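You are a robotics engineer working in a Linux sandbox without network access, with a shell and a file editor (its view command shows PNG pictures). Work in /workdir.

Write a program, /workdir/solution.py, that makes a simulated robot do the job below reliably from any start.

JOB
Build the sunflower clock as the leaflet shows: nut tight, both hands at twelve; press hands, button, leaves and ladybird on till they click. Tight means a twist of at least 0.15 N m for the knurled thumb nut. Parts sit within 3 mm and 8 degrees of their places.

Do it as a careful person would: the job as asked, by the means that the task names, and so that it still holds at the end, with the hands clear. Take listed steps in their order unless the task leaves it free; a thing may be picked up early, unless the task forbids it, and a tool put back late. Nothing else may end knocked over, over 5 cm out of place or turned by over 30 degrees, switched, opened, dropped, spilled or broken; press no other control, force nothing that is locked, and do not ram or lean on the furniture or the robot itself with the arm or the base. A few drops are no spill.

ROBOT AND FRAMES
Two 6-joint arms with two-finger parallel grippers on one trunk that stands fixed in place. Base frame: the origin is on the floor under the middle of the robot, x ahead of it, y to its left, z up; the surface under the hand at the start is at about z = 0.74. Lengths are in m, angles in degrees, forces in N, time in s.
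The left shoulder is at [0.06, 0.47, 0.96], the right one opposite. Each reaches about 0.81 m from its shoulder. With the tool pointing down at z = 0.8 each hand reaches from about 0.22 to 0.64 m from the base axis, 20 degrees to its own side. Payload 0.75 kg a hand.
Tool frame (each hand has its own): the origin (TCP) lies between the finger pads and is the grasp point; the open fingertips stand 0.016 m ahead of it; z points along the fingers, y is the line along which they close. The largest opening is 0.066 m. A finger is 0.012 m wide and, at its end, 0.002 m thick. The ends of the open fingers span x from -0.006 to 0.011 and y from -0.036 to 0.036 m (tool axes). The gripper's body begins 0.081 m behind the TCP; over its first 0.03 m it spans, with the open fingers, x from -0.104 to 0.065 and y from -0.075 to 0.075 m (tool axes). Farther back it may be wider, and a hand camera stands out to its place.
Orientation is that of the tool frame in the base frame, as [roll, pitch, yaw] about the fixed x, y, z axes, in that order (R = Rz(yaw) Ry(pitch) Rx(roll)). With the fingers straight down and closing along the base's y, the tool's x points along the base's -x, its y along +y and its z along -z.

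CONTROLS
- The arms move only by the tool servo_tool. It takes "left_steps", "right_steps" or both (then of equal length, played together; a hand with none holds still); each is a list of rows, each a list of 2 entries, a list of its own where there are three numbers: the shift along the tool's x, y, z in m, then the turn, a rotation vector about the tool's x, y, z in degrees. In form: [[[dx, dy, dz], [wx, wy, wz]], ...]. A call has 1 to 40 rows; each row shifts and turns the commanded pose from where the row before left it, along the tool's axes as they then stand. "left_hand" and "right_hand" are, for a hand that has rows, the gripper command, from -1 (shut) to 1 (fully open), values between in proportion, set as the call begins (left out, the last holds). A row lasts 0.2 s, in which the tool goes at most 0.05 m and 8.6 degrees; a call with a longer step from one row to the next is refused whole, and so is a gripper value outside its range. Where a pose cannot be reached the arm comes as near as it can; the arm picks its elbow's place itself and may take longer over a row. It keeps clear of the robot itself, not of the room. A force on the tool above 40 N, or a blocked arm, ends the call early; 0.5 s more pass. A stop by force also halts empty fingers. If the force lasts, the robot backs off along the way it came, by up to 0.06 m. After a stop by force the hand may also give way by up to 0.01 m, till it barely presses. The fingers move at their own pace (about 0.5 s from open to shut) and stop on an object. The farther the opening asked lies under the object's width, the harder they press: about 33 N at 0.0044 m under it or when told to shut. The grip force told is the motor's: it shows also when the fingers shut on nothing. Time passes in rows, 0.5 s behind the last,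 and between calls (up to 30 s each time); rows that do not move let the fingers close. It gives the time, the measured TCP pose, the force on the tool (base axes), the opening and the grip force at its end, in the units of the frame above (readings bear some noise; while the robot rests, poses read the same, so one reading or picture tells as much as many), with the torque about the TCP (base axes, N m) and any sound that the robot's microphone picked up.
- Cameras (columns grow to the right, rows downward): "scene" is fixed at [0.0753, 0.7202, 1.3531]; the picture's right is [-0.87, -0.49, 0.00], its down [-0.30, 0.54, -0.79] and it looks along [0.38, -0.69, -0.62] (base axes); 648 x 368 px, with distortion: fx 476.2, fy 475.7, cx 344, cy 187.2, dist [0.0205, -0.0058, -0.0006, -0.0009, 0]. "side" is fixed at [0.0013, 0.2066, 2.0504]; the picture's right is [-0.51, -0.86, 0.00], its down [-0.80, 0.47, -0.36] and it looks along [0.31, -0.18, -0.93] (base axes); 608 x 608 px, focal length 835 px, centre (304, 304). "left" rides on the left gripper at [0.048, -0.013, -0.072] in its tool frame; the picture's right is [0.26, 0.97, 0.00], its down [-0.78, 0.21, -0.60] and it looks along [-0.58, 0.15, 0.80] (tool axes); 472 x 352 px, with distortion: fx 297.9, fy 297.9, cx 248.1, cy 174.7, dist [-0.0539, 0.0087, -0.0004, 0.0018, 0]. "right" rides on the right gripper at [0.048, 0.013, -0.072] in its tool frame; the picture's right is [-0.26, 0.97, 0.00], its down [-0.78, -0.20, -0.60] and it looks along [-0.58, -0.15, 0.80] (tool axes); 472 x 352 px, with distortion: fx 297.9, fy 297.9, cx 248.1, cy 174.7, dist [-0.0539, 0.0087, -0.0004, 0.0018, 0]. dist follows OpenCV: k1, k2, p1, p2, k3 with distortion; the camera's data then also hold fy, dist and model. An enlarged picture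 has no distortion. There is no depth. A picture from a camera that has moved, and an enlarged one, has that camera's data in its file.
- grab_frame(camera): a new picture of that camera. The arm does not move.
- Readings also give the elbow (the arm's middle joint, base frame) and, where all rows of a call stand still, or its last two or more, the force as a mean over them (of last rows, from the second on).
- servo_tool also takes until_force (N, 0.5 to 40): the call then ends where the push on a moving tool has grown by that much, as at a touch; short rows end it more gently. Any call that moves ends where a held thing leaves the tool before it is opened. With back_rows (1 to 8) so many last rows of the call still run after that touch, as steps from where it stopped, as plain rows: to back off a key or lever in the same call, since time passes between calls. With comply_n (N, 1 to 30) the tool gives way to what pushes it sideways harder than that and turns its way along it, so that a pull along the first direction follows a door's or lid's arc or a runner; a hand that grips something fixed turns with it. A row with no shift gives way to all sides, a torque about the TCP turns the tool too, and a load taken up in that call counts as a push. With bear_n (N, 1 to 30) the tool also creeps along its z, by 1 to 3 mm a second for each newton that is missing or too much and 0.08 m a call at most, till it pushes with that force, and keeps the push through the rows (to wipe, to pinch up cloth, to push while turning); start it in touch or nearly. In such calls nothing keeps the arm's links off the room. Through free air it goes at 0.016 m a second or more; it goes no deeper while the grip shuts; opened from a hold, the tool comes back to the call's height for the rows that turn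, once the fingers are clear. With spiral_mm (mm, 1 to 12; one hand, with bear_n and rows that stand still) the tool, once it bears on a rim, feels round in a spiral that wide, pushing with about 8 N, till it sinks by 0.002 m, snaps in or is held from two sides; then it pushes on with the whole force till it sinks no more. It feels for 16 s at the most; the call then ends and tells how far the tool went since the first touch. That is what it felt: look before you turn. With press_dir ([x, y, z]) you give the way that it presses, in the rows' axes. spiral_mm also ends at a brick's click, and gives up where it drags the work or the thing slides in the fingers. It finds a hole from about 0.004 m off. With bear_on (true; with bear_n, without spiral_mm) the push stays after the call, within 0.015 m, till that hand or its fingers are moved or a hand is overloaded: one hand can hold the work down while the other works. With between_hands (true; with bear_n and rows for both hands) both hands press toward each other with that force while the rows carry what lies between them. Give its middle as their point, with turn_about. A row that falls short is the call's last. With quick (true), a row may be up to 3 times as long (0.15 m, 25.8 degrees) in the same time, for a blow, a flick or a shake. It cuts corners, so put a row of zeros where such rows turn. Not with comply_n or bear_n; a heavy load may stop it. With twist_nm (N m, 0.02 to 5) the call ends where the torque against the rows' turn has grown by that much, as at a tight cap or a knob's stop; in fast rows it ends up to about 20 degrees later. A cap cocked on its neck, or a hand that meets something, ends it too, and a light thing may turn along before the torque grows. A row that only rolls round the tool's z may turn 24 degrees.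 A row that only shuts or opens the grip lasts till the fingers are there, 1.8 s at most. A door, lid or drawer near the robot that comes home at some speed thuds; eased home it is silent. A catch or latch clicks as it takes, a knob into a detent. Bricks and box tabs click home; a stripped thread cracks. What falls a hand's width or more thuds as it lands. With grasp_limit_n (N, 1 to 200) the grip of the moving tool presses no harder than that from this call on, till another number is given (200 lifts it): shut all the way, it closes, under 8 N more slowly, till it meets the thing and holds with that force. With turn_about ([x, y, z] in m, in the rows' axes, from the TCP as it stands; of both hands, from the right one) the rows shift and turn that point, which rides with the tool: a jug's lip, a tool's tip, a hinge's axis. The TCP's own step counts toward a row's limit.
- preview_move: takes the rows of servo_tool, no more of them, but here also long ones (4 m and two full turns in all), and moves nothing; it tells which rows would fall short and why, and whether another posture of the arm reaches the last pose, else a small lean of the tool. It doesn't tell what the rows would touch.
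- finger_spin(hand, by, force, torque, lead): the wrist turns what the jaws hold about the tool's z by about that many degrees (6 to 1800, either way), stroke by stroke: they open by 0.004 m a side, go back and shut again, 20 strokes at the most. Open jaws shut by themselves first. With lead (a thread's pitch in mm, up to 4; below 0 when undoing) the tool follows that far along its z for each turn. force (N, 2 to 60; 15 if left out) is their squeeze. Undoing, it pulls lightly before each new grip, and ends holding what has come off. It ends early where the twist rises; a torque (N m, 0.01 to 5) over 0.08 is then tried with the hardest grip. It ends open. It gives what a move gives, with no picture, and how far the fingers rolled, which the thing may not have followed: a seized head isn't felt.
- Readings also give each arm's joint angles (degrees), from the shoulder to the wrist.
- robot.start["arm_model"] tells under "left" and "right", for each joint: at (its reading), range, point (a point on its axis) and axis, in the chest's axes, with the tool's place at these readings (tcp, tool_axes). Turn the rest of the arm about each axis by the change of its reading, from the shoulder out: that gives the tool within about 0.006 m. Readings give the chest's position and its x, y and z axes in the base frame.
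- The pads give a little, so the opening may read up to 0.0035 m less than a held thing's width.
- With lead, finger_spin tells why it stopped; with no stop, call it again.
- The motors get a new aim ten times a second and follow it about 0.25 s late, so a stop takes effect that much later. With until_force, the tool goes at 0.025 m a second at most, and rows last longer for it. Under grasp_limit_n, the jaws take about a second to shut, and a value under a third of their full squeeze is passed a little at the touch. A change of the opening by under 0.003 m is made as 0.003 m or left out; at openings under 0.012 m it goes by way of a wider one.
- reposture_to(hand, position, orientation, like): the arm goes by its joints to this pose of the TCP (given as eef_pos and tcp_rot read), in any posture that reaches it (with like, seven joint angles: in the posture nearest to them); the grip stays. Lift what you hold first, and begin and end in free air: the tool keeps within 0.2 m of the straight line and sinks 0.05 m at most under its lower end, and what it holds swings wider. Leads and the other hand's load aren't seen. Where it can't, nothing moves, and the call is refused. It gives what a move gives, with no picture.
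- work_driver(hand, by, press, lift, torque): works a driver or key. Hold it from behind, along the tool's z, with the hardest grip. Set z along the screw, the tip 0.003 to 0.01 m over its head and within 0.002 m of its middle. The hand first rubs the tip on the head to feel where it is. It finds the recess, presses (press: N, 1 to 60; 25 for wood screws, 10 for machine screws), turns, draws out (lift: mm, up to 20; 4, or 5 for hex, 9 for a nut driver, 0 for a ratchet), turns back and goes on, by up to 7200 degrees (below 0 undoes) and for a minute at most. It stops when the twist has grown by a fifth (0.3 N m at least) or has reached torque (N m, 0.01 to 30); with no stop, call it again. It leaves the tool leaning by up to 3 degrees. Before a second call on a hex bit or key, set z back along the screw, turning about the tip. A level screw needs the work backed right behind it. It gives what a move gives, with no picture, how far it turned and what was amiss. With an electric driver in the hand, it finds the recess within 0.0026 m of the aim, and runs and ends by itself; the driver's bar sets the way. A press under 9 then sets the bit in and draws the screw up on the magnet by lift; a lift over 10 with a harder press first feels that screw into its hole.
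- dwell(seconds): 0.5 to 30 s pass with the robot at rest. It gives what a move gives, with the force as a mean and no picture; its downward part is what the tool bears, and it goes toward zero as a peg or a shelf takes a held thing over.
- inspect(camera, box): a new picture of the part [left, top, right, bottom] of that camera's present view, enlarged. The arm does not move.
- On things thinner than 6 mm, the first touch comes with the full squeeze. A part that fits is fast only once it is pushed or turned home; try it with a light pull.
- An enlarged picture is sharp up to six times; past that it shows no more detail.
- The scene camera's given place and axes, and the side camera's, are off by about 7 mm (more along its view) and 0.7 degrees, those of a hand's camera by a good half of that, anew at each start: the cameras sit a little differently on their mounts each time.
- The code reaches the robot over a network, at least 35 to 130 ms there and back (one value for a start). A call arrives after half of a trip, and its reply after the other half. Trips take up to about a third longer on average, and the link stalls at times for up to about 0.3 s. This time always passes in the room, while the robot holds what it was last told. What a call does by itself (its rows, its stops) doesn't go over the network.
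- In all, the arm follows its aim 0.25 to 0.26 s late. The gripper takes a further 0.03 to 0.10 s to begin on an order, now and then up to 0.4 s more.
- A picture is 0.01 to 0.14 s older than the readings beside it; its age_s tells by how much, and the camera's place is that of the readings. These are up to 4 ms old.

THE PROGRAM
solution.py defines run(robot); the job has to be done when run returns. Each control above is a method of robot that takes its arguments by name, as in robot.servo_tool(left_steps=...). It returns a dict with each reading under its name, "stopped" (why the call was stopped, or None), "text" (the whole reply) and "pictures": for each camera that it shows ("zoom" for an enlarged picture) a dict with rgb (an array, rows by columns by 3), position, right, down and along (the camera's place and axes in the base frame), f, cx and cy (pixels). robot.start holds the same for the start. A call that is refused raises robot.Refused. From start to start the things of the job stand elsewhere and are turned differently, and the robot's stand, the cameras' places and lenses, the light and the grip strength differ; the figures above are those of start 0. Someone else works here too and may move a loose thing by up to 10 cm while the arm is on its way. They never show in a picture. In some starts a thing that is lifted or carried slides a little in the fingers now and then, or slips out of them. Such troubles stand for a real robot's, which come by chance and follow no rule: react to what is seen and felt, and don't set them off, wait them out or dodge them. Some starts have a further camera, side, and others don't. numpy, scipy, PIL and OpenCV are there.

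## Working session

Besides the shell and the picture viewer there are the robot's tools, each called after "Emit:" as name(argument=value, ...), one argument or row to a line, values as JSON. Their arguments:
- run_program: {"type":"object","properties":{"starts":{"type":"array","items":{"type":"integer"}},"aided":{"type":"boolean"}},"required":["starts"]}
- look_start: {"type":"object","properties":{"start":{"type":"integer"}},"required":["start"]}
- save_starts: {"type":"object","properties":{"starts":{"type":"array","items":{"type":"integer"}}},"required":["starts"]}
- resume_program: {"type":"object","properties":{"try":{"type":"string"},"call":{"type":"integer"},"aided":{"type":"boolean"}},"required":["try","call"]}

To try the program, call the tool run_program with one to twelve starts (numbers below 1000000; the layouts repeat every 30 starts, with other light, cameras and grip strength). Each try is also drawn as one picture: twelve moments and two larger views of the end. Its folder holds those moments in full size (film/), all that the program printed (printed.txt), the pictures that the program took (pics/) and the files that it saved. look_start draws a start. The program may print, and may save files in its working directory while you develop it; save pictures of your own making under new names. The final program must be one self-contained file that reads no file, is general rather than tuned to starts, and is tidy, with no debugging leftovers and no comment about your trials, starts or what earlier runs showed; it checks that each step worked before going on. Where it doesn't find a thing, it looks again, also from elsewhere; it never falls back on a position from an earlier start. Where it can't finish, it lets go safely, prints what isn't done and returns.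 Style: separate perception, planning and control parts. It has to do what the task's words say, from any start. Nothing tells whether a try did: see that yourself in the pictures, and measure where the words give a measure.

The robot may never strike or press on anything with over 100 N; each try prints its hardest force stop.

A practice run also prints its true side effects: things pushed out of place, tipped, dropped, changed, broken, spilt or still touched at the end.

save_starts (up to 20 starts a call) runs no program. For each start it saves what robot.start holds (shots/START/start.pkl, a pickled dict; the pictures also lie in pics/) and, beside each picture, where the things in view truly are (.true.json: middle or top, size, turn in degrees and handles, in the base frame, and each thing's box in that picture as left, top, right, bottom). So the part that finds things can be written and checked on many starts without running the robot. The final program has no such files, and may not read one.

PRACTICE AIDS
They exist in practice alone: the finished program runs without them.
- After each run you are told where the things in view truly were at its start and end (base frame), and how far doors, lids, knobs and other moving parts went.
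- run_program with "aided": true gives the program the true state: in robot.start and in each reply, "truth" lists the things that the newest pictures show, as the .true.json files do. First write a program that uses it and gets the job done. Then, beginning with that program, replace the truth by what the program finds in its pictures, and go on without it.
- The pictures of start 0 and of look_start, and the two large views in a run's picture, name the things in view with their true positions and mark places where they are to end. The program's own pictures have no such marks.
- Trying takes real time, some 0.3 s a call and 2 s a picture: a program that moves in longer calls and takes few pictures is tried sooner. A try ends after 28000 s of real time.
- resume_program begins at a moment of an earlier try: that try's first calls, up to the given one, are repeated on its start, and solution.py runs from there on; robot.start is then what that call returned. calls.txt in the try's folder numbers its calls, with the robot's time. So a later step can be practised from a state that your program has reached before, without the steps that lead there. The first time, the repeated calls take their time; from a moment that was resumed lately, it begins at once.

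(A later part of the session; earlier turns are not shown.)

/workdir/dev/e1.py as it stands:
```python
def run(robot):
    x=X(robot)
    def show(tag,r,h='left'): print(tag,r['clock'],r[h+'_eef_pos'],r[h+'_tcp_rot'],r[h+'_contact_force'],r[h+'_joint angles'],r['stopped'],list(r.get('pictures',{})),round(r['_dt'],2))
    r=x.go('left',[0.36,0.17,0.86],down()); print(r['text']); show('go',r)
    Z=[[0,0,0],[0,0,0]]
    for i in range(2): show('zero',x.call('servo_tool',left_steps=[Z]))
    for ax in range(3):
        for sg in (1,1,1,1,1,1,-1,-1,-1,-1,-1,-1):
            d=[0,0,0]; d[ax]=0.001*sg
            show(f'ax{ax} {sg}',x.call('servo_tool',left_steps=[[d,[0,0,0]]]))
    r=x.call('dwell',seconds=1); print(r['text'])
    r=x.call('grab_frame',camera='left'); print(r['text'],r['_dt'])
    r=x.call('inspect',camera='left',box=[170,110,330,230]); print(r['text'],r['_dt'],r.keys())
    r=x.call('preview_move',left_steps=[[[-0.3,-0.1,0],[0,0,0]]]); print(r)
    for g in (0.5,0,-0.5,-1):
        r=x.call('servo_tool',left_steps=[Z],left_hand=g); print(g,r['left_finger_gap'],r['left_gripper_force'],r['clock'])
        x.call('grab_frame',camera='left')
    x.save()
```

View /workdir/tmp/places.png

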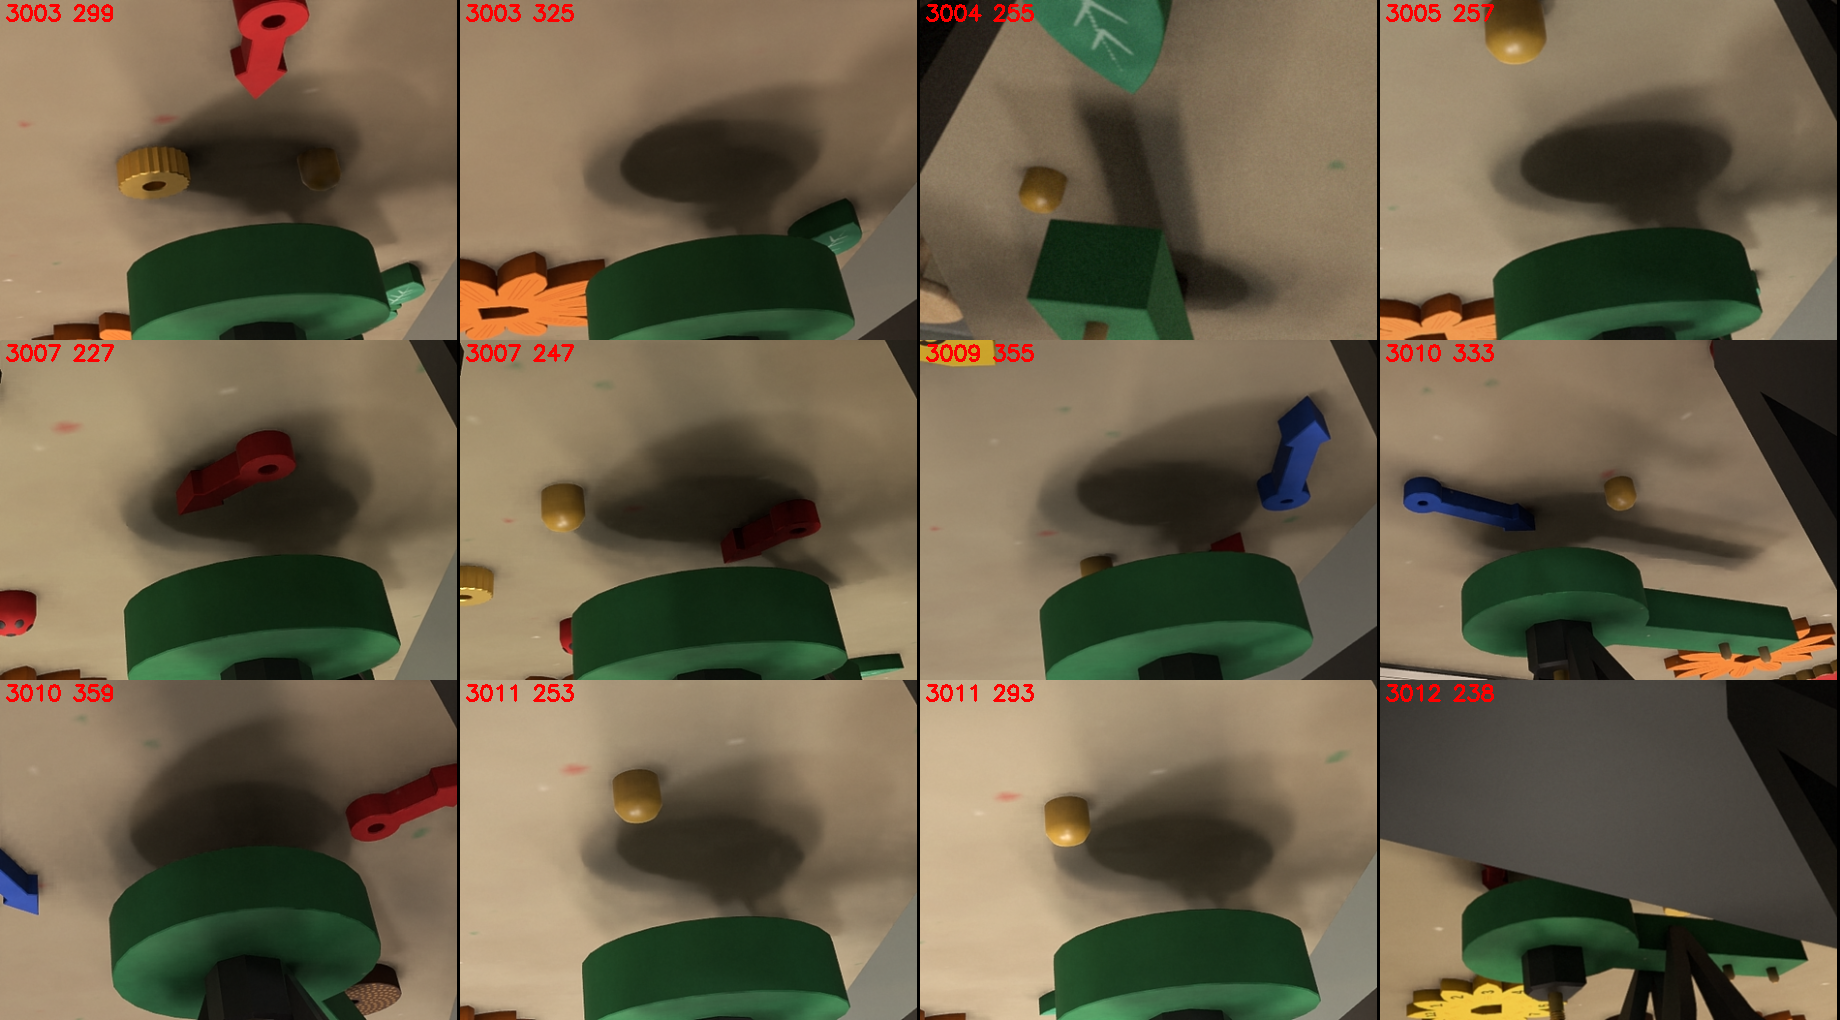

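```bash
cd /workdir; sed -n 1,90p runs/045_start2019/log.txt | cut -c1-170; cat dev/hook.py | head -120
```

```text
[1]   . servo_ l 2 {'left_hand': 1.0} t 1.00 F [-1.0, 1.0, -0.3] [-0.61, 0.89, -0.83] M [-0.11, -0.06, -0.02] gap 66.00  
[3]   ~ calibrate_f 1.00 tries 2
[4]   . servo_ l 2 {'left_hand': -0.24} t 3.40 F [0.7, -1.7, 0.6] [1.07, -0.95, 0.98] M [0.12, 0.06, -0.03] gap 25.20  
[6]   ~ calibrate_f 1.00 tries 1
[7]   . servo_ r 2 {'right_hand': 1.0} t 5.60 F [-0.1, -0.6, -0.3] [-0.1, -0.15, 0.0] M [-0.03, -0.03, 0.02] gap 66.00  
[9]   ~ calibrate_f 1.00 tries 2
[10]   . servo_ r 2 {'right_hand': -0.24} t 8.10 F [2.4, 1.8, 1.2] [0.6, 1.07, 0.91] M [-0.08, -0.05, -0.01] gap 24.80  
[12]   ~ calibrate_f 0.99 tries 1
[12] >> survey
[13]   . servo_ l 11  t 12.10 F [1.7, 0.3, -0.5]  M [-0.08, -0.12, 0.02] gap 25.20  
[14]   . servo_ l 2 {'left_hand': 1.0} t 13.30 F [2.0, 0.4, -1.2] [1.97, 0.14, -0.62] M [0.06, -0.13, 0.03] gap 66.00  
[15]   . servo_ r 12  t 16.40 F [-2.3, -0.3, -2.6]  M [0.05, -0.1, 0.01] gap 24.80  
[16]   . servo_ r 2 {'right_hand': 1.0} t 17.60 F [-2.1, 0.5, -0.4] [-2.77, 0.49, -1.72] M [0.0, 0.12, 0.01] gap 66.00  
[17]   . servo_ l 9  t 20.00 F [-4.7, 1.9, -2.5]  M [-0.04, -0.14, 0.02] gap 66.00  
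[32]   . servo_ l 7  t 32.10 F [2.1, -2.8, 0.2]  M [-0.01, -0.09, 0.02] gap 66.00  
[57]   . servo_ l 7  t 50.40 F [-2.8, 3.8, -1.7]  M [-0.08, -0.05, 0.02] gap 66.00  
[86]   . servo_ l 6  t 71.90 F [-6.0, 4.6, -2.0]  M [-0.05, 0.02, 0.0] gap 66.00  
[113]   . servo_ l 16  t 93.80 F [4.7, -5.5, 1.3]  M [0.05, 0.08, 0.01] gap 66.00  
[132]   . servo_ l 14  t 110.60 F [0.6, -1.5, 1.2]  M [0.11, 0.06, -0.04] gap 66.00  
[145]   . servo_ l 7  t 121.50 F [1.7, -3.1, 0.5]  M [-0.14, -0.04, 0.03] gap 66.00  
[162]   . servo_ l 11  t 137.70 F [-2.8, 0.0, -2.8]  M [-0.01, -0.1, 0.0] gap 66.00  
[163]   . servo_ r 9  t 140.10 F [-4.4, -2.7, -2.1]  M [0.02, -0.08, -0.02] gap 66.00  
[172]   . servo_ r 7  t 148.40 F [3.0, 1.7, 1.4]  M [-0.1, 0.1, 0.02] gap 66.00  
[177]   . servo_ r 7  t 153.90 F [-2.5, -4.2, -2.7]  M [0.1, -0.12, 0.0] gap 66.00  
[188]   . servo_ r 6  t 163.50 F [-3.4, -3.0, -0.4]  M [0.0, -0.04, -0.03] gap 66.00  
[199]   . servo_ r 16  t 175.70 F [5.6, 5.6, 0.3]  M [-0.07, 0.15, -0.03] gap 66.00  
[212]   . servo_ r 14  t 189.40 F [0.7, 0.8, 2.2]  M [-0.14, 0.02, 0.01] gap 66.00  
[223]   . servo_ r 7  t 199.20 F [1.7, 4.4, 0.5]  M [0.13, -0.01, -0.01] gap 66.00  
[236]   . servo_ r 11  t 213.90 F [-2.4, 0.6, -1.7]  M [-0.01, -0.01, -0.01] gap 66.00  
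[237]    found stal 0.93/2 larg 0.96/4 numb 0.95/4 seed 0.92/1 thum 0.87/2 hour 0.91/1 minu 0.88/3 butt 1.00/1 leaf 0.89/4 lady 0.89/2 offsets [ 1.6  0.5 -0.3 -3.4 -1.2  
[237] >> step large petal ring
[237] >> place_stalk large petal ring
[237] >> relay hour hand
[237] >> take hour hand left tilt 0 cost 2.3
[238]   . repost l 0 {'hand': 'left', 'position': [0.29409692571991675, 0.4921676070853564, 1.0588792482989235], 'orientation': [-176.19029833388427, -8.76779347014457, 1
[239]   . servo_ l 23  t 221.80 F [0.5, -0.4, 1.6]  M [0.13, 0.06, 0.02] gap 66.00  
[240]   . servo_ l 2 {'left_hand': 0.09} t 223.00 F [0.3, -0.8, 1.6] [0.13, -1.23, 1.56] M [0.1, 0.09, 0.0] gap 36.00  
[242]   ~ sight_hour 0.89 tries 1
[245]   . servo_ l 6  t 227.20 F [0.8, -1.3, 1.5]  M [0.14, 0.11, 0.0] gap 36.00  
[245]    settled [ 1.2  0.4 -0. ] 0.4
[247]   ~ sight_hour 0.84 tries 1
[248]   . servo_ l 3  t 229.60 F [-0.1, 0.8, 2.0]  M [0.11, 0.07, 0.02] gap 36.00  
[249]   . servo_ l 2  t 230.60 F [-1.7, 4.4, 1.0]  M [-0.09, -0.11, 0.02] gap 36.00  
[250]   . servo_ l 1  t 231.40 F [-0.5, 1.4, 0.3]  M [0.12, 0.04, -0.05] gap 36.00  
[250]    settled [ 0.1  0.7 -0.3] 1.0
[252]   ~ sight_hour 0.88 tries 1
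[253]   . servo_ l 2 {'left_hand': -1.0, 'grasp_limit_n': 200} t 233.90 F [-1.3, 1.5, -1.2] [-0.41, 0.5, -0.08] M [-0.03, -0.04, -0.01] gap 16.00  
[255]   ? FAILED sight_hour 0.50 tries 3
[256]   . servo_ l 2  t 236.20 F [1.4, -0.4, -3.5]  M [-0.09, -0.04, 0.06] gap 16.00  
[258]   ~ sight_held_hour 0.64 tries 1
[258]    hold [-0.5  0.5 -0.7  0.1  1.2  0. ] gap 16.0
[259]   . repost l 0 {'hand': 'left', 'position': [0.26458007206904643, -0.027947947461497424, 0.7986769193201679], 'orientation': [-176.89477356254238, 3.041714830320043
[260]   . servo_ l 14  t 241.70 F [1.3, 0.0, 0.4]  M [0.11, 0.09, 0.0] gap 15.30  
[262]   ~ sight_held_hour 0.73 tries 13
[262]    hold [ -0.2   0.5  -1.    0.8  -1.2 -12.4] gap 15.3
[262] >> set_down hour hand left tilt 0 cost 2.3
[263]   . servo_ l 8  t 245.40 F [-1.9, 2.4, 11.1]  M [0.13, 0.17, 0.03] gap 15.00  
[264]   . servo_ l 1  t 246.20 F [-2.5, 1.7, -1.1]  M [-0.07, -0.07, -0.03] gap 15.00  
[265]   . servo_ l 2 {'left_hand': 0.09} t 247.40 F [-0.7, -0.5, -0.6] [-1.68, 1.46, -0.77] M [-0.05, -0.08, -0.01] gap 36.00  
[266]   . servo_ l 2  t 248.40 F [0.2, -0.5, -1.7]  M [-0.11, -0.13, 0.01] gap 36.00  
[268]   ~ sight_hour 0.86 tries 1
[268] >> relay button
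[268] >> take button right tilt 0 cost 0.8
[269]   . repost l 0 {'hand': 'left', 'position': [0.35001962607646026, 0.16324479400183622, 0.8223740892153214], 'orientation': [-177.6316299779249, 0.8337472964019528, 
[270]   . servo_ l 18  t 255.30 F [3.4, 0.1, 1.3]  M [0.0, -0.13, 0.04] gap 36.00  
[271]   . repost r 0 {'hand': 'right', 'position': [0.3016746862454768, -0.5042156246734171, 1.0594656505487758], 'orientation': [-176.7670923996897, -8.116742474073185, 
[272]   . servo_ r 38  t 264.40 F [1.1, 0.8, 1.1]  M [-0.09, 0.09, -0.02] gap 66.00  
[273]   . servo_ r 2 {'right_hand': 0.0} t 265.70 F [-0.1, -0.7, 1.7] [-0.19, -0.23, 1.36] M [-0.03, -0.01, 0.0] gap 32.60  
[275]   ~ sight_button 1.00 tries 1
[276]   . servo_ r 6  t 268.70 F [0.1, 0.8, 1.3]  M [-0.11, 0.08, 0.02] gap 32.60  
[277]   . servo_ r 1  t 269.50 F [-0.6, -1.2, 0.0]  M [0.02, -0.04, 0.05] gap 32.60  
[277]    settled [-0.2 -0.8  0.3] 0.8
[279]   ~ sight_button 0.92 tries 1
[280]   . servo_ r 4  t 272.10 F [0.7, 1.1, 1.4]  M [-0.08, 0.09, -0.02] gap 32.60  
[281]   . servo_ r 1  t 272.90 F [-1.1, -1.6, 1.5]  M [0.01, -0.09, 0.04] gap 32.60  
[282]   . servo_ r 1  t 273.70 F [-1.2, -3.0, 0.8]  M [0.13, -0.06, -0.06] gap 32.60  
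[283]   . servo_ r 1  t 274.60 F [-1.5, -3.7, 0.9]  M [-0.04, -0.06, -0.02] gap 32.60  
[284]   . servo_ r 4  t 276.00 F [-0.6, -0.9, 2.0]  M [-0.04, -0.01, -0.01] gap 32.60  
[285]   . servo_ r 1  t 276.80 F [-1.5, -1.5, 0.2]  M [0.04, -0.02, -0.03] gap 32.60  
[286]   . servo_ r 1  t 277.70 F [-0.7, -1.2, 0.2]  M [-0.11, 0.01, 0.0] gap 32.60  
[286]    settled [ 0.2  0.8 -0.7] 0.9
[288]   ~ sight_button 0.93 tries 1
[289]   . servo_ r 2 {'right_hand': -1.0, 'grasp_limit_n': 200} t 280.10 F [0.1, 0.1, 0.0] [-0.14, 0.07, 0.17] M [-0.15, 0.02, -0.01] gap 13.60  
[291]   ~ sight_button 0.80 tries 2
[292]   . servo_ r 2  t 282.40 F [-0.5, 0.0, -3.5]  M [0.09, -0.07, -0.01] gap 13.60  
[294]   ~ sight_held_button 0.91 tries 1
[294]    hold [-0.1  0.  -0.1  0.3  2.  -0. ] gap 13.6
[295]   . repost r 0 {'hand': 'right', 'position': [0.31169143681471434, -0.03214627536070139, 0.7955253965675877], 'orientation': [-179.97644450735876, -3.04044035199445
[296]   . servo_ r 6  t 286.50 F [-0.3, -0.1, 1.7]  M [-0.09, 0.01, 0.01] gap 13.60  
[298]   ~ sight_held_button 0.90 tries 1


# ---- development hook ----
import os, pickle, time, sys, traceback
np.set_printoptions(precision=2, suppress=True, linewidth=220)
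class Dev:
    calls = 0; truth = {}; log = None; images = 0; job = None; overlays = True; shots = None
def note(*words):
    print(f'[{Dev.calls}]', *[f'{w:.2f}' if isinstance(w, float) else w for w in words], file=Dev.log, flush=True)
class Spy:
    def __init__(self, robot):
        self.robot = robot; self.start = robot.start; self.Refused = robot.Refused; self.absorb(robot.start)
    def absorb(self, r):
        for t in r.get('truth') or []: Dev.truth[t['name']] = dict(t, call=Dev.calls)
    def __getattr__(self, name):
        def call(**kw):
            Dev.calls += 1
            r = getattr(self.robot, name)(**kw); self.absorb(r)
            if name == 'inspect' and Dev.shots is not None:
                Dev.shots.append(dict(r['pictures']['zoom'], rgb=cv2.imencode('.png', r['pictures']['zoom']['rgb'])[1]))
            if name == 'dwell' and Dev.shots is not None:
                Dev.shots.append({k: v for k, v in r.items() if k not in ('pictures', 'truth')})
            if name in ('dwell', 'inspect') and 'heard' in r['text']: note('  .', name, [l for l in r['text'].split('\n') if 'heard' in l])
            if name not in ('inspect', 'grab_frame', 'dwell'):
                side = kw.get('hand') or ('left' if 'left_steps' in kw else 'right')
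                opts = {k: (round(v, 2) if isinstance(v, float) else v) for k, v in kw.items() if 'steps' not in k}
                extra = [l for l in r['text'].split('\n') if not l.startswith(('left_', 'right_', 'clock', 'chest', 'left joints', 'right joints'))]
                note('  .', name[:6], side[0], len(kw.get(side + '_steps', [])), opts or '', 't', r.get('clock'), 'F', r.get(side + '_contact_force'),
                     r.get(side + '_mean force', ''), 'M', r.get(side + '_moment'), 'gap', r.get(side + '_finger_gap') * 1e3, 'STOP ' + r['stopped'] if r['stopped'] else '', ' | '.join(extra))
            return r
        return call
def _picture(fit, label):
    return np.hstack([draw(v, fit.outlines, 1, f'{Dev.calls} {label} ' + ' '.join(f'{fit.support(g, v)[0]:.2f}' for g in fit.groups)) for v in fit.views])
def _overlay(fit, label):
    Dev.images += 1
    if Dev.overlays: cv2.imwrite(f'ov/{Dev.calls:04d}_{Dev.images:04d}_{label}.jpg', _picture(fit, label), [1, 88])
_keep = Fit.keep
def _spy_keep(self, *a, **k):
    names = '+'.join(g[0].kind.name.split()[0] if hasattr(g[0], 'kind') else 'f' for g in self.groups)
    label = sys._getframe(1).f_code.co_name + '_' + names
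    _overlay(self, label); shares = ' '.join(f'{self.support(g, v)[0]:.2f}' for v in self.views for g in self.groups)
    kept = _keep(self, *a, **k)
    note('  ~' if kept else '  ? FAILED', label, shares, 'tries', getattr(self, 'rounds', 0))
    return kept
Fit.keep = _spy_keep
_refine = Fit.refine
def _spy_refine(self, *a):
    self.rounds = getattr(self, 'rounds', 0) + 1
    return _refine(self, *a)
Fit.refine = _spy_refine
def _traced(cls, name):
    f = getattr(cls, name)
    def g(self, *a, **k):
        words = [x.kind.name if isinstance(x, Part) else x.name if isinstance(x, Kind) else x.side if isinstance(x, Arm) else
                 f'{x.arm.side} tilt {np.arccos(-x.hold[2, 2]) / DEG:.0f} cost {x.cost:.1f}' if isinstance(x, Move) else '' for x in a]
        note('>>', name, *words)
        try: return f(self, *a, **k)
        except Setback as e:
            if not hasattr(e, 'told'): note('!! setback', name, e); e.told = True
            raise
    setattr(cls, name, g)
_follow = Arm.follow; MOVES = []
def _spy_follow(self, path, pace=1.0, free=True, **k):
    b, c = self.joints.copy(), self.command.copy(); ran = _follow(self, path, pace, free, **k)
    MOVES.append(dict(call=Dev.calls, side=self.side, before=b, c0=c, path=np.array(path), command=self.command.copy(), after=self.joints.copy(), free=free, ran=ran, pace=pace, lead=self.lead.copy()))
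    return ran
Arm.follow = _spy_follow
def compare(job, kinds=None):
    for name, t in Dev.truth.items():
        if name in KINDS and (kinds is None or KINDS[name] in kinds):
            p = job.scene.parts.get(KINDS[name])
            if p is None: note('   missing', name); continue
            d = step_between(truth_pose(t), p.pose) / U; per = p.kind.period
            note('   ', name, f'cert {p.certainty:.2f}', (p.pose[:3, 3] - truth_pose(t)[:3, 3]) / MM, f'{wrap(d[5], per) if per else 0:.1f}', 'at', t['call'], t['centre'], t['foot_top_z'], 'tilt', t['tilt'])
import io
def dumps(thing):
    solids = {id(k.solids): i for i, k in enumerate(KIT)}
    class P(pickle.Pickler):
        def persistent_id(self, o):
            if isinstance(o, Kind): return ('kind', KIT.index(o))
            if isinstance(o, list) and id(o) in solids: return ('solids', solids[id(o)])
            if isinstance(o, Spy) or type(o).__name__ == 'Replay': return ('robot', 0)
            if isinstance(o, ColourView): return ('none', 0)
            if isinstance(o, type) and o.__name__ == 'Refused': return ('refused', 0)
            if isinstance(o, dict) and 'clock' in o and 'text' in o: return ('reply', repr({k: v for k, v in o.items() if k in ('stopped', 'text')}))
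            if isinstance(o, type) and globals().get(o.__name__) is o and o.__module__ == Job.__module__: return ('class', o.__name__)
        def reducer_override(self, o):
            if type(o).__module__ == Job.__module__ and not isinstance(o, type) and not callable(o): return (object.__new__, (type(o),), o.__dict__)
            return NotImplemented
    f = io.BytesIO(); P(f).dump(thing); return f.getvalue()
def loads(data, robot):
    class Q(pickle.Unpickler):
        def persistent_load(self, k):
            return {'kind': lambda: KIT[k[1]], 'solids': lambda: KIT[k[1]].solids, 'robot': lambda: robot, 'none': lambda: None, 'refused': lambda: robot.Refused, 'reply': lambda: eval(k[1]), 'class': lambda: globals()[k[1]]}[k[0]]()
    return Q(io.BytesIO(data)).load()
def checkpoint(job, name):
    open(f'state_{Dev.calls:04d}_{name}.pkl', 'wb').write(dumps(job))
def restore(path, robot):
    Dev.calls = int(os.path.basename(path).split('_')[1])
    return loads(open(path, 'rb').read(), robot)
def _recorded(name):
    f = getattr(Scene, name)
    def g(self, *a, **k):
        if Dev.shots is not None: return f(self, *a, **k)
        state = dumps((self, a, k)); Dev.shots = []; first = Dev.calls + 1
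        try: return f(self, *a, **k)
        finally:
            what = next((x.kind.name.split()[0] for x in a if isinstance(x, Part)), '')
            pickle.dump((name, state, Dev.shots, dict(Dev.truth)), open(f'rec/{first:04d}_{name}_{what}.pkl', 'wb')); Dev.shots = None
    setattr(Scene, name, g)
def _after(cls, name, fn):
    f = getattr(cls, name)
    def g(self, *a, **k):
        try: return f(self, *a, **k)
        finally: fn(self, *a)
    setattr(cls, name, g)
def true_state(job):
    job.handler.arms[0].robot.grab_frame(camera='scene')
    T = {KINDS[n]: t for n, t in Dev.truth.items() if n in KINDS}
    if STALK not in T: return
```

```bash
cd /workdir; cat src/35_plan.py; cat src/22_colour.py
```

```text
# =============================================================================
# Planning: grips, places and ways
# =============================================================================

@dataclass
class Move:
    """One arm takes a part and sets it down at the goal, a pose on the table or on the stalk."""
    cost: float
    arm: object
    pinch: Pinch
    hold: np.ndarray        # the tool's pose in the part's frame
    goal: np.ndarray = None


def hold_of(pinch, tilt):
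    """The tool's pose in the part's frame; a tilt leans the camera's side down, which lengthens the reach."""
    over = flat_pose(*np.array([pinch.x, pinch.y, pinch.z]) * MM, pinch.bearing * DEG)
    lean = pose_of(np.sin(tilt * DEG) * np.array([-4, 0, 5]) * MM, turn((0, tilt * DEG, 0)))
    return over @ lean @ HANGING @ pose_of(-FINGERTIPS)


def opening_for(pinch):
    return (pinch.width + (11 if pinch.width > 45 else 18)) * MM


def footprint(kind, pose):
    return apply(pose, kind.rim)


def bulk(pose):
    """Points spread over the body and the wrist of a hand at that pose."""
    body = itertools.product(np.linspace(-104, 66, 6), np.linspace(-75, 75, 5), (-81, -130))
    return apply(pose, np.array([*body, *box_corners((-40, 40), (-40, 40), (-40, -170, -210))]) * MM)


def deck_gap(pose, opening):
    """How much nearer the robot would let a hand come to its deck, whose edge runs along y."""
    half = np.array([(2, opening / 2 / MM + 4, -26), (-4, 54, -72), (3, 54, -92), (34, 6, -87), (15, 24, -162)]) * MM
    beyond = apply(pose, np.vstack([half, half * [1, -1, 1]]))[:, ::2] - DECK_EDGE
    return (norm(np.maximum(beyond, 0)) + np.minimum(beyond.max(1), 0)).min() - 15 * MM


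def clock_footprint(pose, waiting=LADYBIRD):
    """The table that the clock covers by the time that the waiting part is built in."""
    spread = [kind for kind in (RING, LEAVES) if kind is RING or STEPS.index(kind) < STEPS.index(waiting)]
    return np.vstack([footprint(STALK, pose)] + [footprint(kind, pose @ kind.seat_pose()) for kind in spread])


def room_map(point_sets):
    """For each cell of the table, how far it is from the nearest of the points."""
    free = np.ones(MAP_SHAPE, np.uint8)
    for points in point_sets:
        free[cells_of(points)] = 0
    return cv2.distanceTransform(free, cv2.DIST_L2, 5) * CELL


def shortfall(value, wanted, step):
    return (np.maximum(wanted - value, 0) / step) ** 2


def cheapest(moves):
    return min((move for move in moves if np.isfinite(move.cost)), key=lambda move: move.cost, default=None)


class Planner:
    """Chooses where the clock is built, which hand takes a part and how, and where parts wait.

    It only uses the table within the outline of where the kit lay at first, and takes a leaning card to stand
    right behind that.
    """
    FINGERS = {side: (finger_shape(side), finger_root(side)) for side in (-1, 1)}
    EASY_REACH, FAR_REACH = 0.54, 0.57
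    STRANGER_HEIGHTS = (0.02, 0.04, 0.06)
    CLOCK_MARGIN = 16 * MM
    TILTS = (0, 15, 25, 33, 40, 46, 52)

    def __init__(self, scene):
        self.scene, self.arms = scene, scene.arms
        points = np.vstack([footprint(part.kind, part.pose)[:, :2] for part in scene.known()])
        self.area = ConvexHull(points).equations
        ys = np.arange(-0.45, 0.6, 0.015)
        far = self.area[self.area[:, 0] > 0.7]
        xs = (-(np.outer(ys, far[:, 1]) + far[:, 2]) / far[:, 0]).min(1).clip(0.55, points[:, 0].max()) + 0.025
        foot = np.c_[xs, ys, np.full(len(ys), TABLE_Z)]
        self.card = np.vstack([foot + (0.5 * height, 0, height) for height in np.arange(0, 0.27, 0.02)])
        self.stem_side = 1 if scene.parts[LEAVES].pose[1, 3] >= 0 else -1
        self.site = scene.stalk.pose

    # -- what a pose costs --------------------------------------------------------------------------------------------

    def obstacles(self, without=None, riders=False):
        """Points on all that stands about but one part, and but what rides on that unless asked for."""
        strangers = self.scene.strangers
        columns = [np.c_[strangers, np.full(len(strangers), TABLE_Z + h)] for h in self.STRANGER_HEIGHTS]
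        left_out = [without, *(self.scene.riding(without.frame) if without and not riders else ())]
        parts = [footprint(part.kind, part.pose) for part in self.scene.known() if part not in left_out]
        return np.vstack([self.card, *columns, *parts])

    def clearance(self, arm, pose, opening, obstacles):
        """How far the hand at that pose stays from the obstacles, and its body from the table and the robot's deck."""
        points = apply(inverse(pose), obstacles[norm(obstacles - pose[:3, 3]) < 0.2])
        gaps = [apply(pose, block.corners)[:, 2] - TABLE_Z + 5 * MM for block in (PALM, CAMERA_HOUSING)]
        gaps += [block.distance(points) for block in (PALM, CAMERA_HOUSING)]
        for side, blocks in self.FINGERS.items():
            gaps += [block.distance(points - [0, side * opening / 2, 0]) for block in blocks]
        return min(np.concatenate(gaps).min(), deck_gap(arm.as_read(pose), opening))

    @staticmethod
    def strain(arm, pose):
        """Grows as the arm nears the end of its reach or has to roll its forearm."""
        joints = arm.kinematics.rough_posture(pose) - arm.bias * [0, 1, 1, 0, 0, 0]
        leeway = arm.kinematics.leeway(joints)
        sideways = abs(pose[:3, 2] @ heading(bearing_of(pose[:3, 3] - arm.kinematics.shoulder) + np.pi / 2))
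        roll = np.arctan2(sideways, abs(np.sin(joints[4])) + 0.1)
        if leeway < -1 * DEG or roll > 55 * DEG:
            return np.inf
        return shortfall(leeway, 15 * DEG, 6 * DEG) + shortfall(leeway, 5 * DEG, 2 * DEG) + (roll / (40 * DEG)) ** 2

    def cost(self, arm, pose, opening, obstacles):
        strain = self.strain(arm, pose)
        if np.isinf(strain):
            return strain
        clearance = self.clearance(arm, pose, opening, obstacles)
        return strain + shortfall(clearance, 14 * MM, 8 * MM) + shortfall(clearance, 3 * MM, 2 * MM)

    def grips(self, part, tilts):
        """The ways to take the part, the best first."""
        obstacles, moves = self.obstacles(part, riders=True), []
        probes = footprint(part.kind, part.pose)[::len(part.kind.rim) // 12]
        hiders = [other for other in self.scene.known() if other not in self.scene.group(part)]
        covers = [footprint(rider.kind, rider.frame.local)[:, :2] / MM for rider in self.scene.riding(part.frame)]
        pinches = [p for p in part.kind.pinches if all(norm(cover - (p.x, p.y)).min() > 25 for cover in covers)]
        for arm, pinch, tilt in itertools.product(self.arms, pinches, tilts):
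            hold = hold_of(pinch, tilt)
            cost = self.cost(arm, part.pose @ hold, opening_for(pinch), obstacles) + (tilt / 25) ** 2 + pinch.cost
            if np.isfinite(cost):
                unseen = hidden(probes, apply(part.pose @ hold, arm.camera.local[:3, 3]), hiders).mean()
                moves.append(Move(cost + 4 * unseen, arm, pinch, hold))
        return sorted(moves, key=lambda move: move.cost)

    def transfer(self, part, goals, tilts):
        """The best way to bring the part to one of the goals with a single grip."""
        obstacles, grips, moves = self.obstacles(part), self.grips(part, tilts), []
        for arm in self.arms:
            for grip in [grip for grip in grips if grip.arm is arm][:1 if part.kind.period == 0 else None]:
                moves += [replace(grip, goal=goal, cost=grip.cost + self.cost(
                    arm, goal @ grip.hold, grip.pinch.width * MM + 6 * MM, obstacles)) for goal in goals]
        return cheapest(moves)

    def mounting(self, part):
        """The best way to take the part and put it on the stalk."""
        seat = self.scene.stalk.pose @ part.kind.seat_pose()
        goals = [seat @ flat_pose(0, 0, 0, angle * DEG) for angle in range(0, 360, part.kind.period or 15)]
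        return self.transfer(part, goals, (0, 12, 22) if part.kind in (RING, DIAL) else (0,))

    def is_under_deck(self, part):
        """Whether a part with a hub lies along the robot's deck, so near it that no hand can close on the hub."""
        near = part.kind.has_hub and part.pose[0, 3] < DECK_EDGE[0] + 0.06
        return near and all(grip.cost > 30 for grip in self.grips(part, self.TILTS))

    def hooking(self, part):
        """The best way to drag the part away from the deck, with a corner of the shut fingertips in its hole."""
        obstacles, moves = self.obstacles(part), []
        for arm, bearing in itertools.product(self.arms, range(-45, 46, 15)):
            pinch = Pinch(0, 0, part.kind.solids[0].top / MM + 2, bearing - yaw_of(part.pose) / DEG, 0)
            hold, goal = hold_of(pinch, 42), shifted(part.pose, 0.05 * heading(bearing * DEG))
            cost = sum(self.cost(arm, pose @ hold, opening_for(pinch), obstacles) for pose in (part.pose, goal))
            moves.append(Move(cost + (bearing / 30) ** 2, arm, pinch, hold, goal))
        return cheapest(moves)

    # -- places on the table ------------------------------------------------------------------------------------------

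    def overhang(self, points):
        return (points[..., :2] @ self.area[:, :2].T + self.area[:, 2]).max((-1, -2))

    def waiting(self):
        return [part for part in self.scene.known() if part.loose and part is not self.scene.stalk]

    @staticmethod
    def gap(part, points):
        return look_up(room_map([points]), footprint(part.kind, part.pose)).min()

    def awkwardness(self, pose):
        """Small where both hands reach straight down on the shaft, and the hand on the leaves' side along the stem."""
        reach = max(self.reaches(pose, NUT).values())
        stem = self.stem_side * wrap(yaw_of(pose) - np.pi / 2)
        stem_end = apply(pose, (0, STEM_END.y * MM, 0))
        return (shortfall(-reach, -0.53, 0.02) + (wrap(stem - 103 * DEG) / (7 * DEG)) ** 2
                + shortfall(stem_end[0], 0.28, 0.01))

    def reaches(self, site, kind):
        """How far each arm has to reach for the part's place on a clock that lies there."""
        seat = apply(site, np.array(kind.seat or (0, 0, 0)) * MM)
        return {arm: norm((seat - arm.kinematics.shoulder)[:2]) for arm in self.arms}

    def stalk_is_handy(self, kind):
        """Whether the stalk lies well for that step. After the nut, one hand's reach is enough."""
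        if STEPS.index(kind) > STEPS.index(NUT):
            return min(self.reaches(self.scene.stalk.pose, kind).values()) < self.FAR_REACH
        return self.awkwardness(self.scene.stalk.pose) < 5

    def choose_site(self):
        """Where the stalk is to lie: handy, and with few parts in the way."""
        rooms = {part: room_map([footprint(part.kind, part.pose)]) for part in self.waiting()}
        strangers = room_map([self.scene.strangers])

        def cost(pose):
            moved = sum(1 + (part.radius / 0.05) ** 2 for part, room in rooms.items()
                        if look_up(room, clock_footprint(pose, part.kind)).min() < self.CLOCK_MARGIN)
            return (self.awkwardness(pose) + moved + shortfall(-self.overhang(footprint(STALK, pose)), -5 * MM, 7 * MM)
                    + shortfall(look_up(strangers, clock_footprint(pose)).min(), 0.03, 5 * MM))

        sites = [flat_pose(x, y, TABLE_Z, self.stem_side * stem * DEG + np.pi / 2) for x in np.arange(0.28, 0.395, 0.01)
                 for y in np.arange(-0.05, 0.055, 0.01) for stem in (98, 103, 108)]
        self.site = min((site for site in sites if self.awkwardness(site) < 1.5), key=cost)

    def builders(self, kind):
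        """The arms that reach the part's place on the clock."""
        reaches = self.reaches(self.site, kind)
        return [arm for arm in self.arms if reaches[arm] < max(min(reaches.values()), self.FAR_REACH) + MM]

    def parking(self, part, reserved=(), may_displace=False):
        """The best way to set the part down at a free place, from which it can be built in or is nearer to that."""
        kind, others = part.kind, [other for other in self.scene.known() if other not in self.scene.group(part)]
        small = [other for other in others if may_displace and other.radius < 0.04 and other.loose]
        kept = [footprint(other.kind, other.pose) for other in others if other not in small]
        room = room_map([*kept, self.scene.strangers, *reserved])
        if kind is not STALK:
            room = np.minimum(room, room_map([clock_footprint(self.site, kind)]) - self.CLOCK_MARGIN + 5 * MM)
        small_rooms = [room_map([footprint(other.kind, other.pose)]) for other in small]
        places = np.array([(x, y, TABLE_Z) for x in np.arange(0.2, 0.65, 0.012) for y in np.arange(-0.35, 0.5, 0.012)])
        places = places[self.overhang(places[:, None]) < 0]
        outline = kind.rim[::max(1, len(kind.rim) // 150)]
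        pinched = np.mean([(pinch.x, pinch.y, 0) for pinch in kind.pinches], axis=0) * MM
        wanted = 0.012 if part.radius > 0.05 else 0.028
        grips, obstacles, moves = self.grips(part, self.TILTS), self.obstacles(part), []
        for arm in self.arms:
            shoulder = arm.kinematics.shoulder
            for grip in [grip for grip in grips if grip.arm is arm][:5]:
                for spin in (0,) if kind.period == 0 else (0, -25, 25):
                    yaws = (yaw_of(part.pose) + spin * DEG + np.arctan2(*(places - shoulder).T[1::-1])
                            - bearing_of(part.pose[:3, 3] - shoulder))
                    turns = Rotation.from_rotvec(np.outer(yaws, UP)).as_matrix()
                    wrist = backed(grip.hold, arm.kinematics.lengths[2])[:3, 3]
                    points, fingertips, wrists = (places[:, None] + np.einsum('nij,kj->nki', turns, local)
                                                  for local in (outline, [pinched], [wrist]))
                    reach = np.min([norm((fingertips[:, 0] - builder.kinematics.shoulder)[:, :2])
                                    for builder in self.builders(kind)], axis=0)
                    gap = look_up(room, points).min(1)
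                    costs = (np.maximum(reach - self.EASY_REACH, 0) / 0.01 + shortfall(gap, wanted, 8 * MM)
                             + np.where(gap < 6 * MM, np.inf, 0) + shortfall(-self.overhang(points), 0, 6 * MM)
                             + sum(2.0 * (look_up(other, points).min(1) < wanted) for other in small_rooms)
                             + shortfall(places[:, 0], 0.285, 0.015) + norm(places - part.pose[:3, 3]) / 0.1)
                    stretch = norm(wrists[:, 0] - shoulder)
                    ranks = costs + shortfall(-stretch, -0.55, 0.015) + shortfall(stretch, 0.3, 0.03)
                    for best in np.argsort(ranks)[:4]:
                        goal = pose_of(places[best], turns[best])
                        cost = self.cost(arm, goal @ grip.hold, opening_for(grip.pinch), obstacles)
                        moves.append(replace(grip, goal=goal, cost=grip.cost + costs[best] + cost))
        return cheapest(moves)

    # -- ways ---------------------------------------------------------------------------------------------------------

    def way(self, arm, goal, load=None):
        """Joint angles that go up, across and down to the goal, as low as is clear of everything."""
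        obstacles = np.vstack([self.obstacles(load), *(bulk(other.pose) for other in self.arms if other is not arm)])
        carried = load and Block(apply(load.frame.local, load.hull) / MM)
        low_points = np.vstack([FINGERTIPS[None]] + ([carried.corners] if load else []))

        def raised(pose, height):
            return shifted(pose, UP * max(0, TABLE_Z + height - apply(pose, low_points)[:, 2].min()))

        def clearance(joints):
            pose = arm.true_pose(joints)
            gap = self.clearance(arm, pose, arm.gap, obstacles)
            return min(gap, carried.distance(apply(inverse(pose), obstacles)).min()) if load else gap

        options = []
        for height, timing in itertools.product((0.045, 0.075, 0.135) if load else (0.135,), (1, 0.35, 3)):
            rise, above = arm.line(raised(arm.pose, height)), raised(goal, height)
            first, last = rise[-1], arm.joints_for(above)
            across = []
            for share in np.linspace(0, 1, int(np.abs((last - first) / [1, 1, 2, 3, 3, 3]).max() / (4 * DEG)) + 2)[1:]:
                joints = first + (last - first) * np.r_[[share] * 5, share ** timing]
                pose = arm.true_pose(joints)
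                level = (1 - share) * arm.true_pose(first)[2, 3] + share * above[2, 3]
                across.append(arm.joints_for(shifted(pose, UP * (level - pose[2, 3])), joints))
            gap = min(clearance(joints) for joints in across)
            options.append((min(gap, 15 * MM), -len(options), rise + across + arm.line(goal, across[-1])))
            if gap >= 15 * MM:
                break
        return max(options)[2]

    def lookout(self, arm, target, busy):
        """The move to where the camera sees the target from the side, clear of the other hand at its busy poses."""
        obstacles = np.vstack([self.obstacles(), *map(bulk, busy)])
        hiders = [body for body in self.scene.hiders() if body not in arm.bodies]
        probes = target + np.c_[circle(0.012, 8), np.zeros(8)]
        options = []
        for swing, distance, dip in itertools.product(range(-45, 46, 15), (0.29, 0.32, 0.35), (20, 28)):
            toward = heading(bearing_of(arm.kinematics.shoulder - target) + swing * DEG)
            rotation = turn(UP * bearing_of(toward)) @ turn((0, 20 * DEG, 0)) @ HANGING[:3, :3]
            camera = target + distance * (np.cos(dip * DEG) * toward + np.sin(dip * DEG) * UP)
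            pose = pose_of(camera - rotation @ (arm.camera.local[:3, 3] * [1, 0, 1]), rotation)
            cramped = shortfall(self.clearance(arm, pose, FULL_OPENING, obstacles), 30 * MM, 10 * MM)
            options.append(Move(self.strain(arm, pose) + cramped + 3 * hidden(probes, camera, hiders).mean()
                                + (swing / 45) ** 2 + (distance - 0.29) / 0.05 + (dip - 20) / 8, arm, None, None, pose))
        return cheapest(options)

    @staticmethod
    def viewpoint(arm, x, y, z, inward=0, tilt=-10):
        """A pose that faces ahead or so many degrees inward, with y counted toward the arm's own side."""
        side = np.sign(arm.kinematics.shoulder[1])
        lean = pose_of(rotation=turn((0, tilt * DEG, 0)))
        return flat_pose(x, side * y, z, np.pi - side * inward * DEG) @ lean @ HANGING


# =============================================================================
# Perception: spotting parts by their colour
# =============================================================================

# Colours as multiples of the table's red, green and blue, which takes out the light and the camera's cast.
# Further samples stand for a colour in shade or under glare.
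COLOURS = {
    'table': [(1, 1, 1), (0.6, 0.6, 0.6)],
    'dark': [(0.15, 0.15, 0.15)],
    'white': [(1.6, 1.75, 1.9)],
    'green': [(0.4, 0.88, 0.69)],
    'orange': [(1.48, 0.95, 0.47)],
    'yellow': [(1.47, 1.34, 0.45), (1.5, 1.45, 0.62)],
    'brown': [(0.69, 0.55, 0.47), (0.45, 0.33, 0.3)],
    'ochre': [(1.14, 1.03, 0.66), (1.55, 1.55, 1.02)],
    'red': [(1.14, 0.4, 0.47), (1.15, 0.6, 0.65)],
    'blue': [(0.34, 0.56, 1.38)],
    'slate': [(0.5, 0.7, 1.0)],
}
PLAIN = ('table', 'dark', 'white')

CELL = 1.5 * MM
MAP_CORNER, MAP_SHAPE = np.array([0.1, -0.5]), (760, 440)


def cells_of(points):
    """Rows and columns on the map of the table."""
    cells = np.clip(np.round((points[..., :2] - MAP_CORNER) / CELL).astype(int), 0, np.array(MAP_SHAPE[::-1]) - 1)
    return cells[..., 1], cells[..., 0]


def look_up(table_map, points):
    return table_map[cells_of(points)]


def disc_mask(radius):
    return cv2.getStructuringElement(cv2.MORPH_ELLIPSE, (2 * round(radius / CELL) + 1,) * 2)


def colour_features(rgb):
    red, green, blue = np.moveaxis(np.log(np.asarray(rgb, np.float32) + 0.05), -1, 0)
    return np.stack([red - green, blue - green, 0.3 * green], -1)


def table_colour(view):
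    """The commonest light colour that the view has where the kit lies."""
    points = [(x, y, TABLE_Z) for x in np.arange(0.28, 0.55, 0.01) for y in np.arange(-0.2, 0.35, 0.01)]
    pixels = view.project(np.array(points))
    colours = view.sample(pixels[view.inside(pixels)][None])[0]
    colours = colours[colours.min(1) > 50]
    features = colour_features(colours / 128)
    alike = norm(features[:, None] - features) < 0.06
    return np.median(colours[alike[alike.sum(1).argmax()]], axis=0)


class ColourView:
    """A view with a colour's name for each pixel."""

    def __init__(self, view, table):
        self.view = view
        names, samples = zip(*[(name, sample) for name in COLOURS for sample in COLOURS[name]])
        features = colour_features(view.image / table)
        self.names = np.array(names)
        self.labels = np.argmin([((features - f) ** 2).sum(-1) for f in colour_features(samples)], axis=0)

    def mask(self, colours):
        return np.isin(self.names, colours)[self.labels].astype(np.uint8)

    def from_above(self, mask, height):
        """The mask on the map of the table, for things of that height."""
        to_camera = inverse(self.view.frame.world())
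        plane = to_camera[:3] @ np.array([[CELL, 0, MAP_CORNER[0]], [0, CELL, MAP_CORNER[1]],
                                          [0, 0, TABLE_Z + height], [0, 0, 1]])
        lens = np.diag([self.view.focal, self.view.focal, 1])
        lens[:2, 2] = self.view.centre
        top = cv2.warpPerspective(mask * np.float32(1), lens @ plane, MAP_SHAPE[::-1],
                                  flags=cv2.INTER_LINEAR | cv2.WARP_INVERSE_MAP)
        rows, columns = np.ogrid[:MAP_SHAPE[0], :MAP_SHAPE[1]]
        depth = plane[2, 0] * columns + plane[2, 1] * rows + plane[2, 2]
        return ((top > 0.5) & (depth > 0) & (depth < 0.65)).astype(np.uint8)

    def candidates(self, kind, lift=0.0):
        """Poses on the table where, that far above it, the part's colour has about its shape; the best first."""
        top = self.from_above(self.mask(kind.colours), lift + 0.8 * kind.solids[0].top)
        stencils = stencils_of(kind)
        reach = len(stencils[0][1]) // 2
        area = (stencils[0][1] > 0).sum()
        boxes = cv2.connectedComponentsWithStats(cv2.dilate(top, disc_mask(CELL)))[2]
        padded = np.pad(np.float32(top), 2 * reach)
        found = []
        for left, upper, width, height, size in boxes[1:]:
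            if size > 0.45 * area:
                margin = reach // 3
                window = padded[upper + reach - margin:upper + height + 3 * reach + margin,
                                left + reach - margin:left + width + 3 * reach + margin]
                peaks = [(*cv2.minMaxLoc(cv2.matchTemplate(window, stencil, cv2.TM_CCORR))[1::2], yaw)
                         for yaw, stencil in stencils]
                merit, cell, yaw = max(peaks)
                place = MAP_CORNER + (np.add(cell, (left, upper)) - margin) * CELL
                found.append((merit, flat_pose(*place, TABLE_Z, yaw)))
        paper = cv2.blur(np.float32(self.from_above(self.mask(['white']), 0)), (35, 35))
        return [pose for merit, pose in sorted(found, key=lambda item: -item[0])
                if merit > 0.35 and look_up(paper, pose[:3, 3]) < 0.35]

    def share(self, body, colours, hiders):
        """How much of the body's visible top has one of the colours."""
        points = apply(body.frame.world(), body.kind.skin)
        pixels = self.view.project(points)
        shown = self.view.inside(pixels) & ~hidden(points, self.view.eye(), hiders)
        columns, rows = np.round(pixels[shown]).astype(int).T
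        return self.mask(colours)[rows, columns].sum() / max(shown.sum(), len(points) / 8)


@functools.lru_cache(maxsize=None)
def stencils_of(kind):
    """For some turns of the part, weights that count for its footprint and against what lies round it."""
    reach = int((norm(kind.skin[:, :2]).max() + 10 * MM) / CELL)
    grid = np.dstack([*np.meshgrid(*[np.arange(-reach, reach + 1) * CELL] * 2), np.full((2 * reach + 1,) * 2, MM)])
    period = 30 if len(kind.lookalikes) > 1 else kind.period
    stencils = []
    for yaw in np.arange(0, max(period, 1), min(10, max(period, 1) / 6 if period else 10)) * DEG:
        points = apply(flat_pose(0, 0, 0, -yaw), grid)
        inside = np.any([solid.contains(points) for solid in kind.solids], axis=0).astype(np.uint8)
        around = cv2.dilate(inside, disc_mask(8 * MM)) - cv2.dilate(inside, disc_mask(2 * MM))
        stencils.append((yaw, np.float32(inside / inside.sum() - around / around.sum())))
    return stencils
```

```bash
cd /workdir; cat tmp/e1.py | head -30; grep -n "footprint\|def room_map" src/10_kit.py src/20_track.py src/22_colour.py src/00_head.py | head; sed -n 1,200p src/10_kit.py | grep -n "class Kind" ; grep -n "rim" src/10_kit.py
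```

```text
import re
def sub(path, old, new, count=1):
    s = open(path).read()
    assert s.count(old) >= 1, (path, old)
    assert count != 1 or s.count(old) == 1, (path, old, s.count(old))
    open(path, 'w').write(s.replace(old, new))
def between(path, start, end, new):
    s = open(path).read()
    assert s.count(start) == 1, (path, start, s.count(start))
    a = s.index(start); b = s.index(end, a) if end else len(s)
    open(path, 'w').write(s[:a] + new + s[b:])
H, K, T, C, S, N, P, A, J = ('/workdir/src/' + n + '.py' for n in '00_head 10_kit 20_track 22_colour 25_scene 30_kin 35_plan 40_arm 50_job'.split())
src/22_colour.py:118:    """For some turns of the part, weights that count for its footprint and against what lies round it."""
76:class Kind:
101:    def rim(self):
133:def rim_pinches(width):
160:DISC = Kind('seed disc', ('brown',), washer(27.9, 4.68, 11.6), 0, rim_pinches(56), (0, 0, 44), (SHAFT_TIP, 77.8, 64))
161:NUT = Kind('thumb nut', ('ochre', 'white', 'yellow'), knurled_washer(), 0, rim_pinches(26), (0, 0, 56),
169:              0, rim_pinches(15), (0, 0, 89), (SHAFT_TIP,), clicks=True)
172:                0, rim_pinches(23), (0, -144, 22), (PEG_TIP,), clicks=True)
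```

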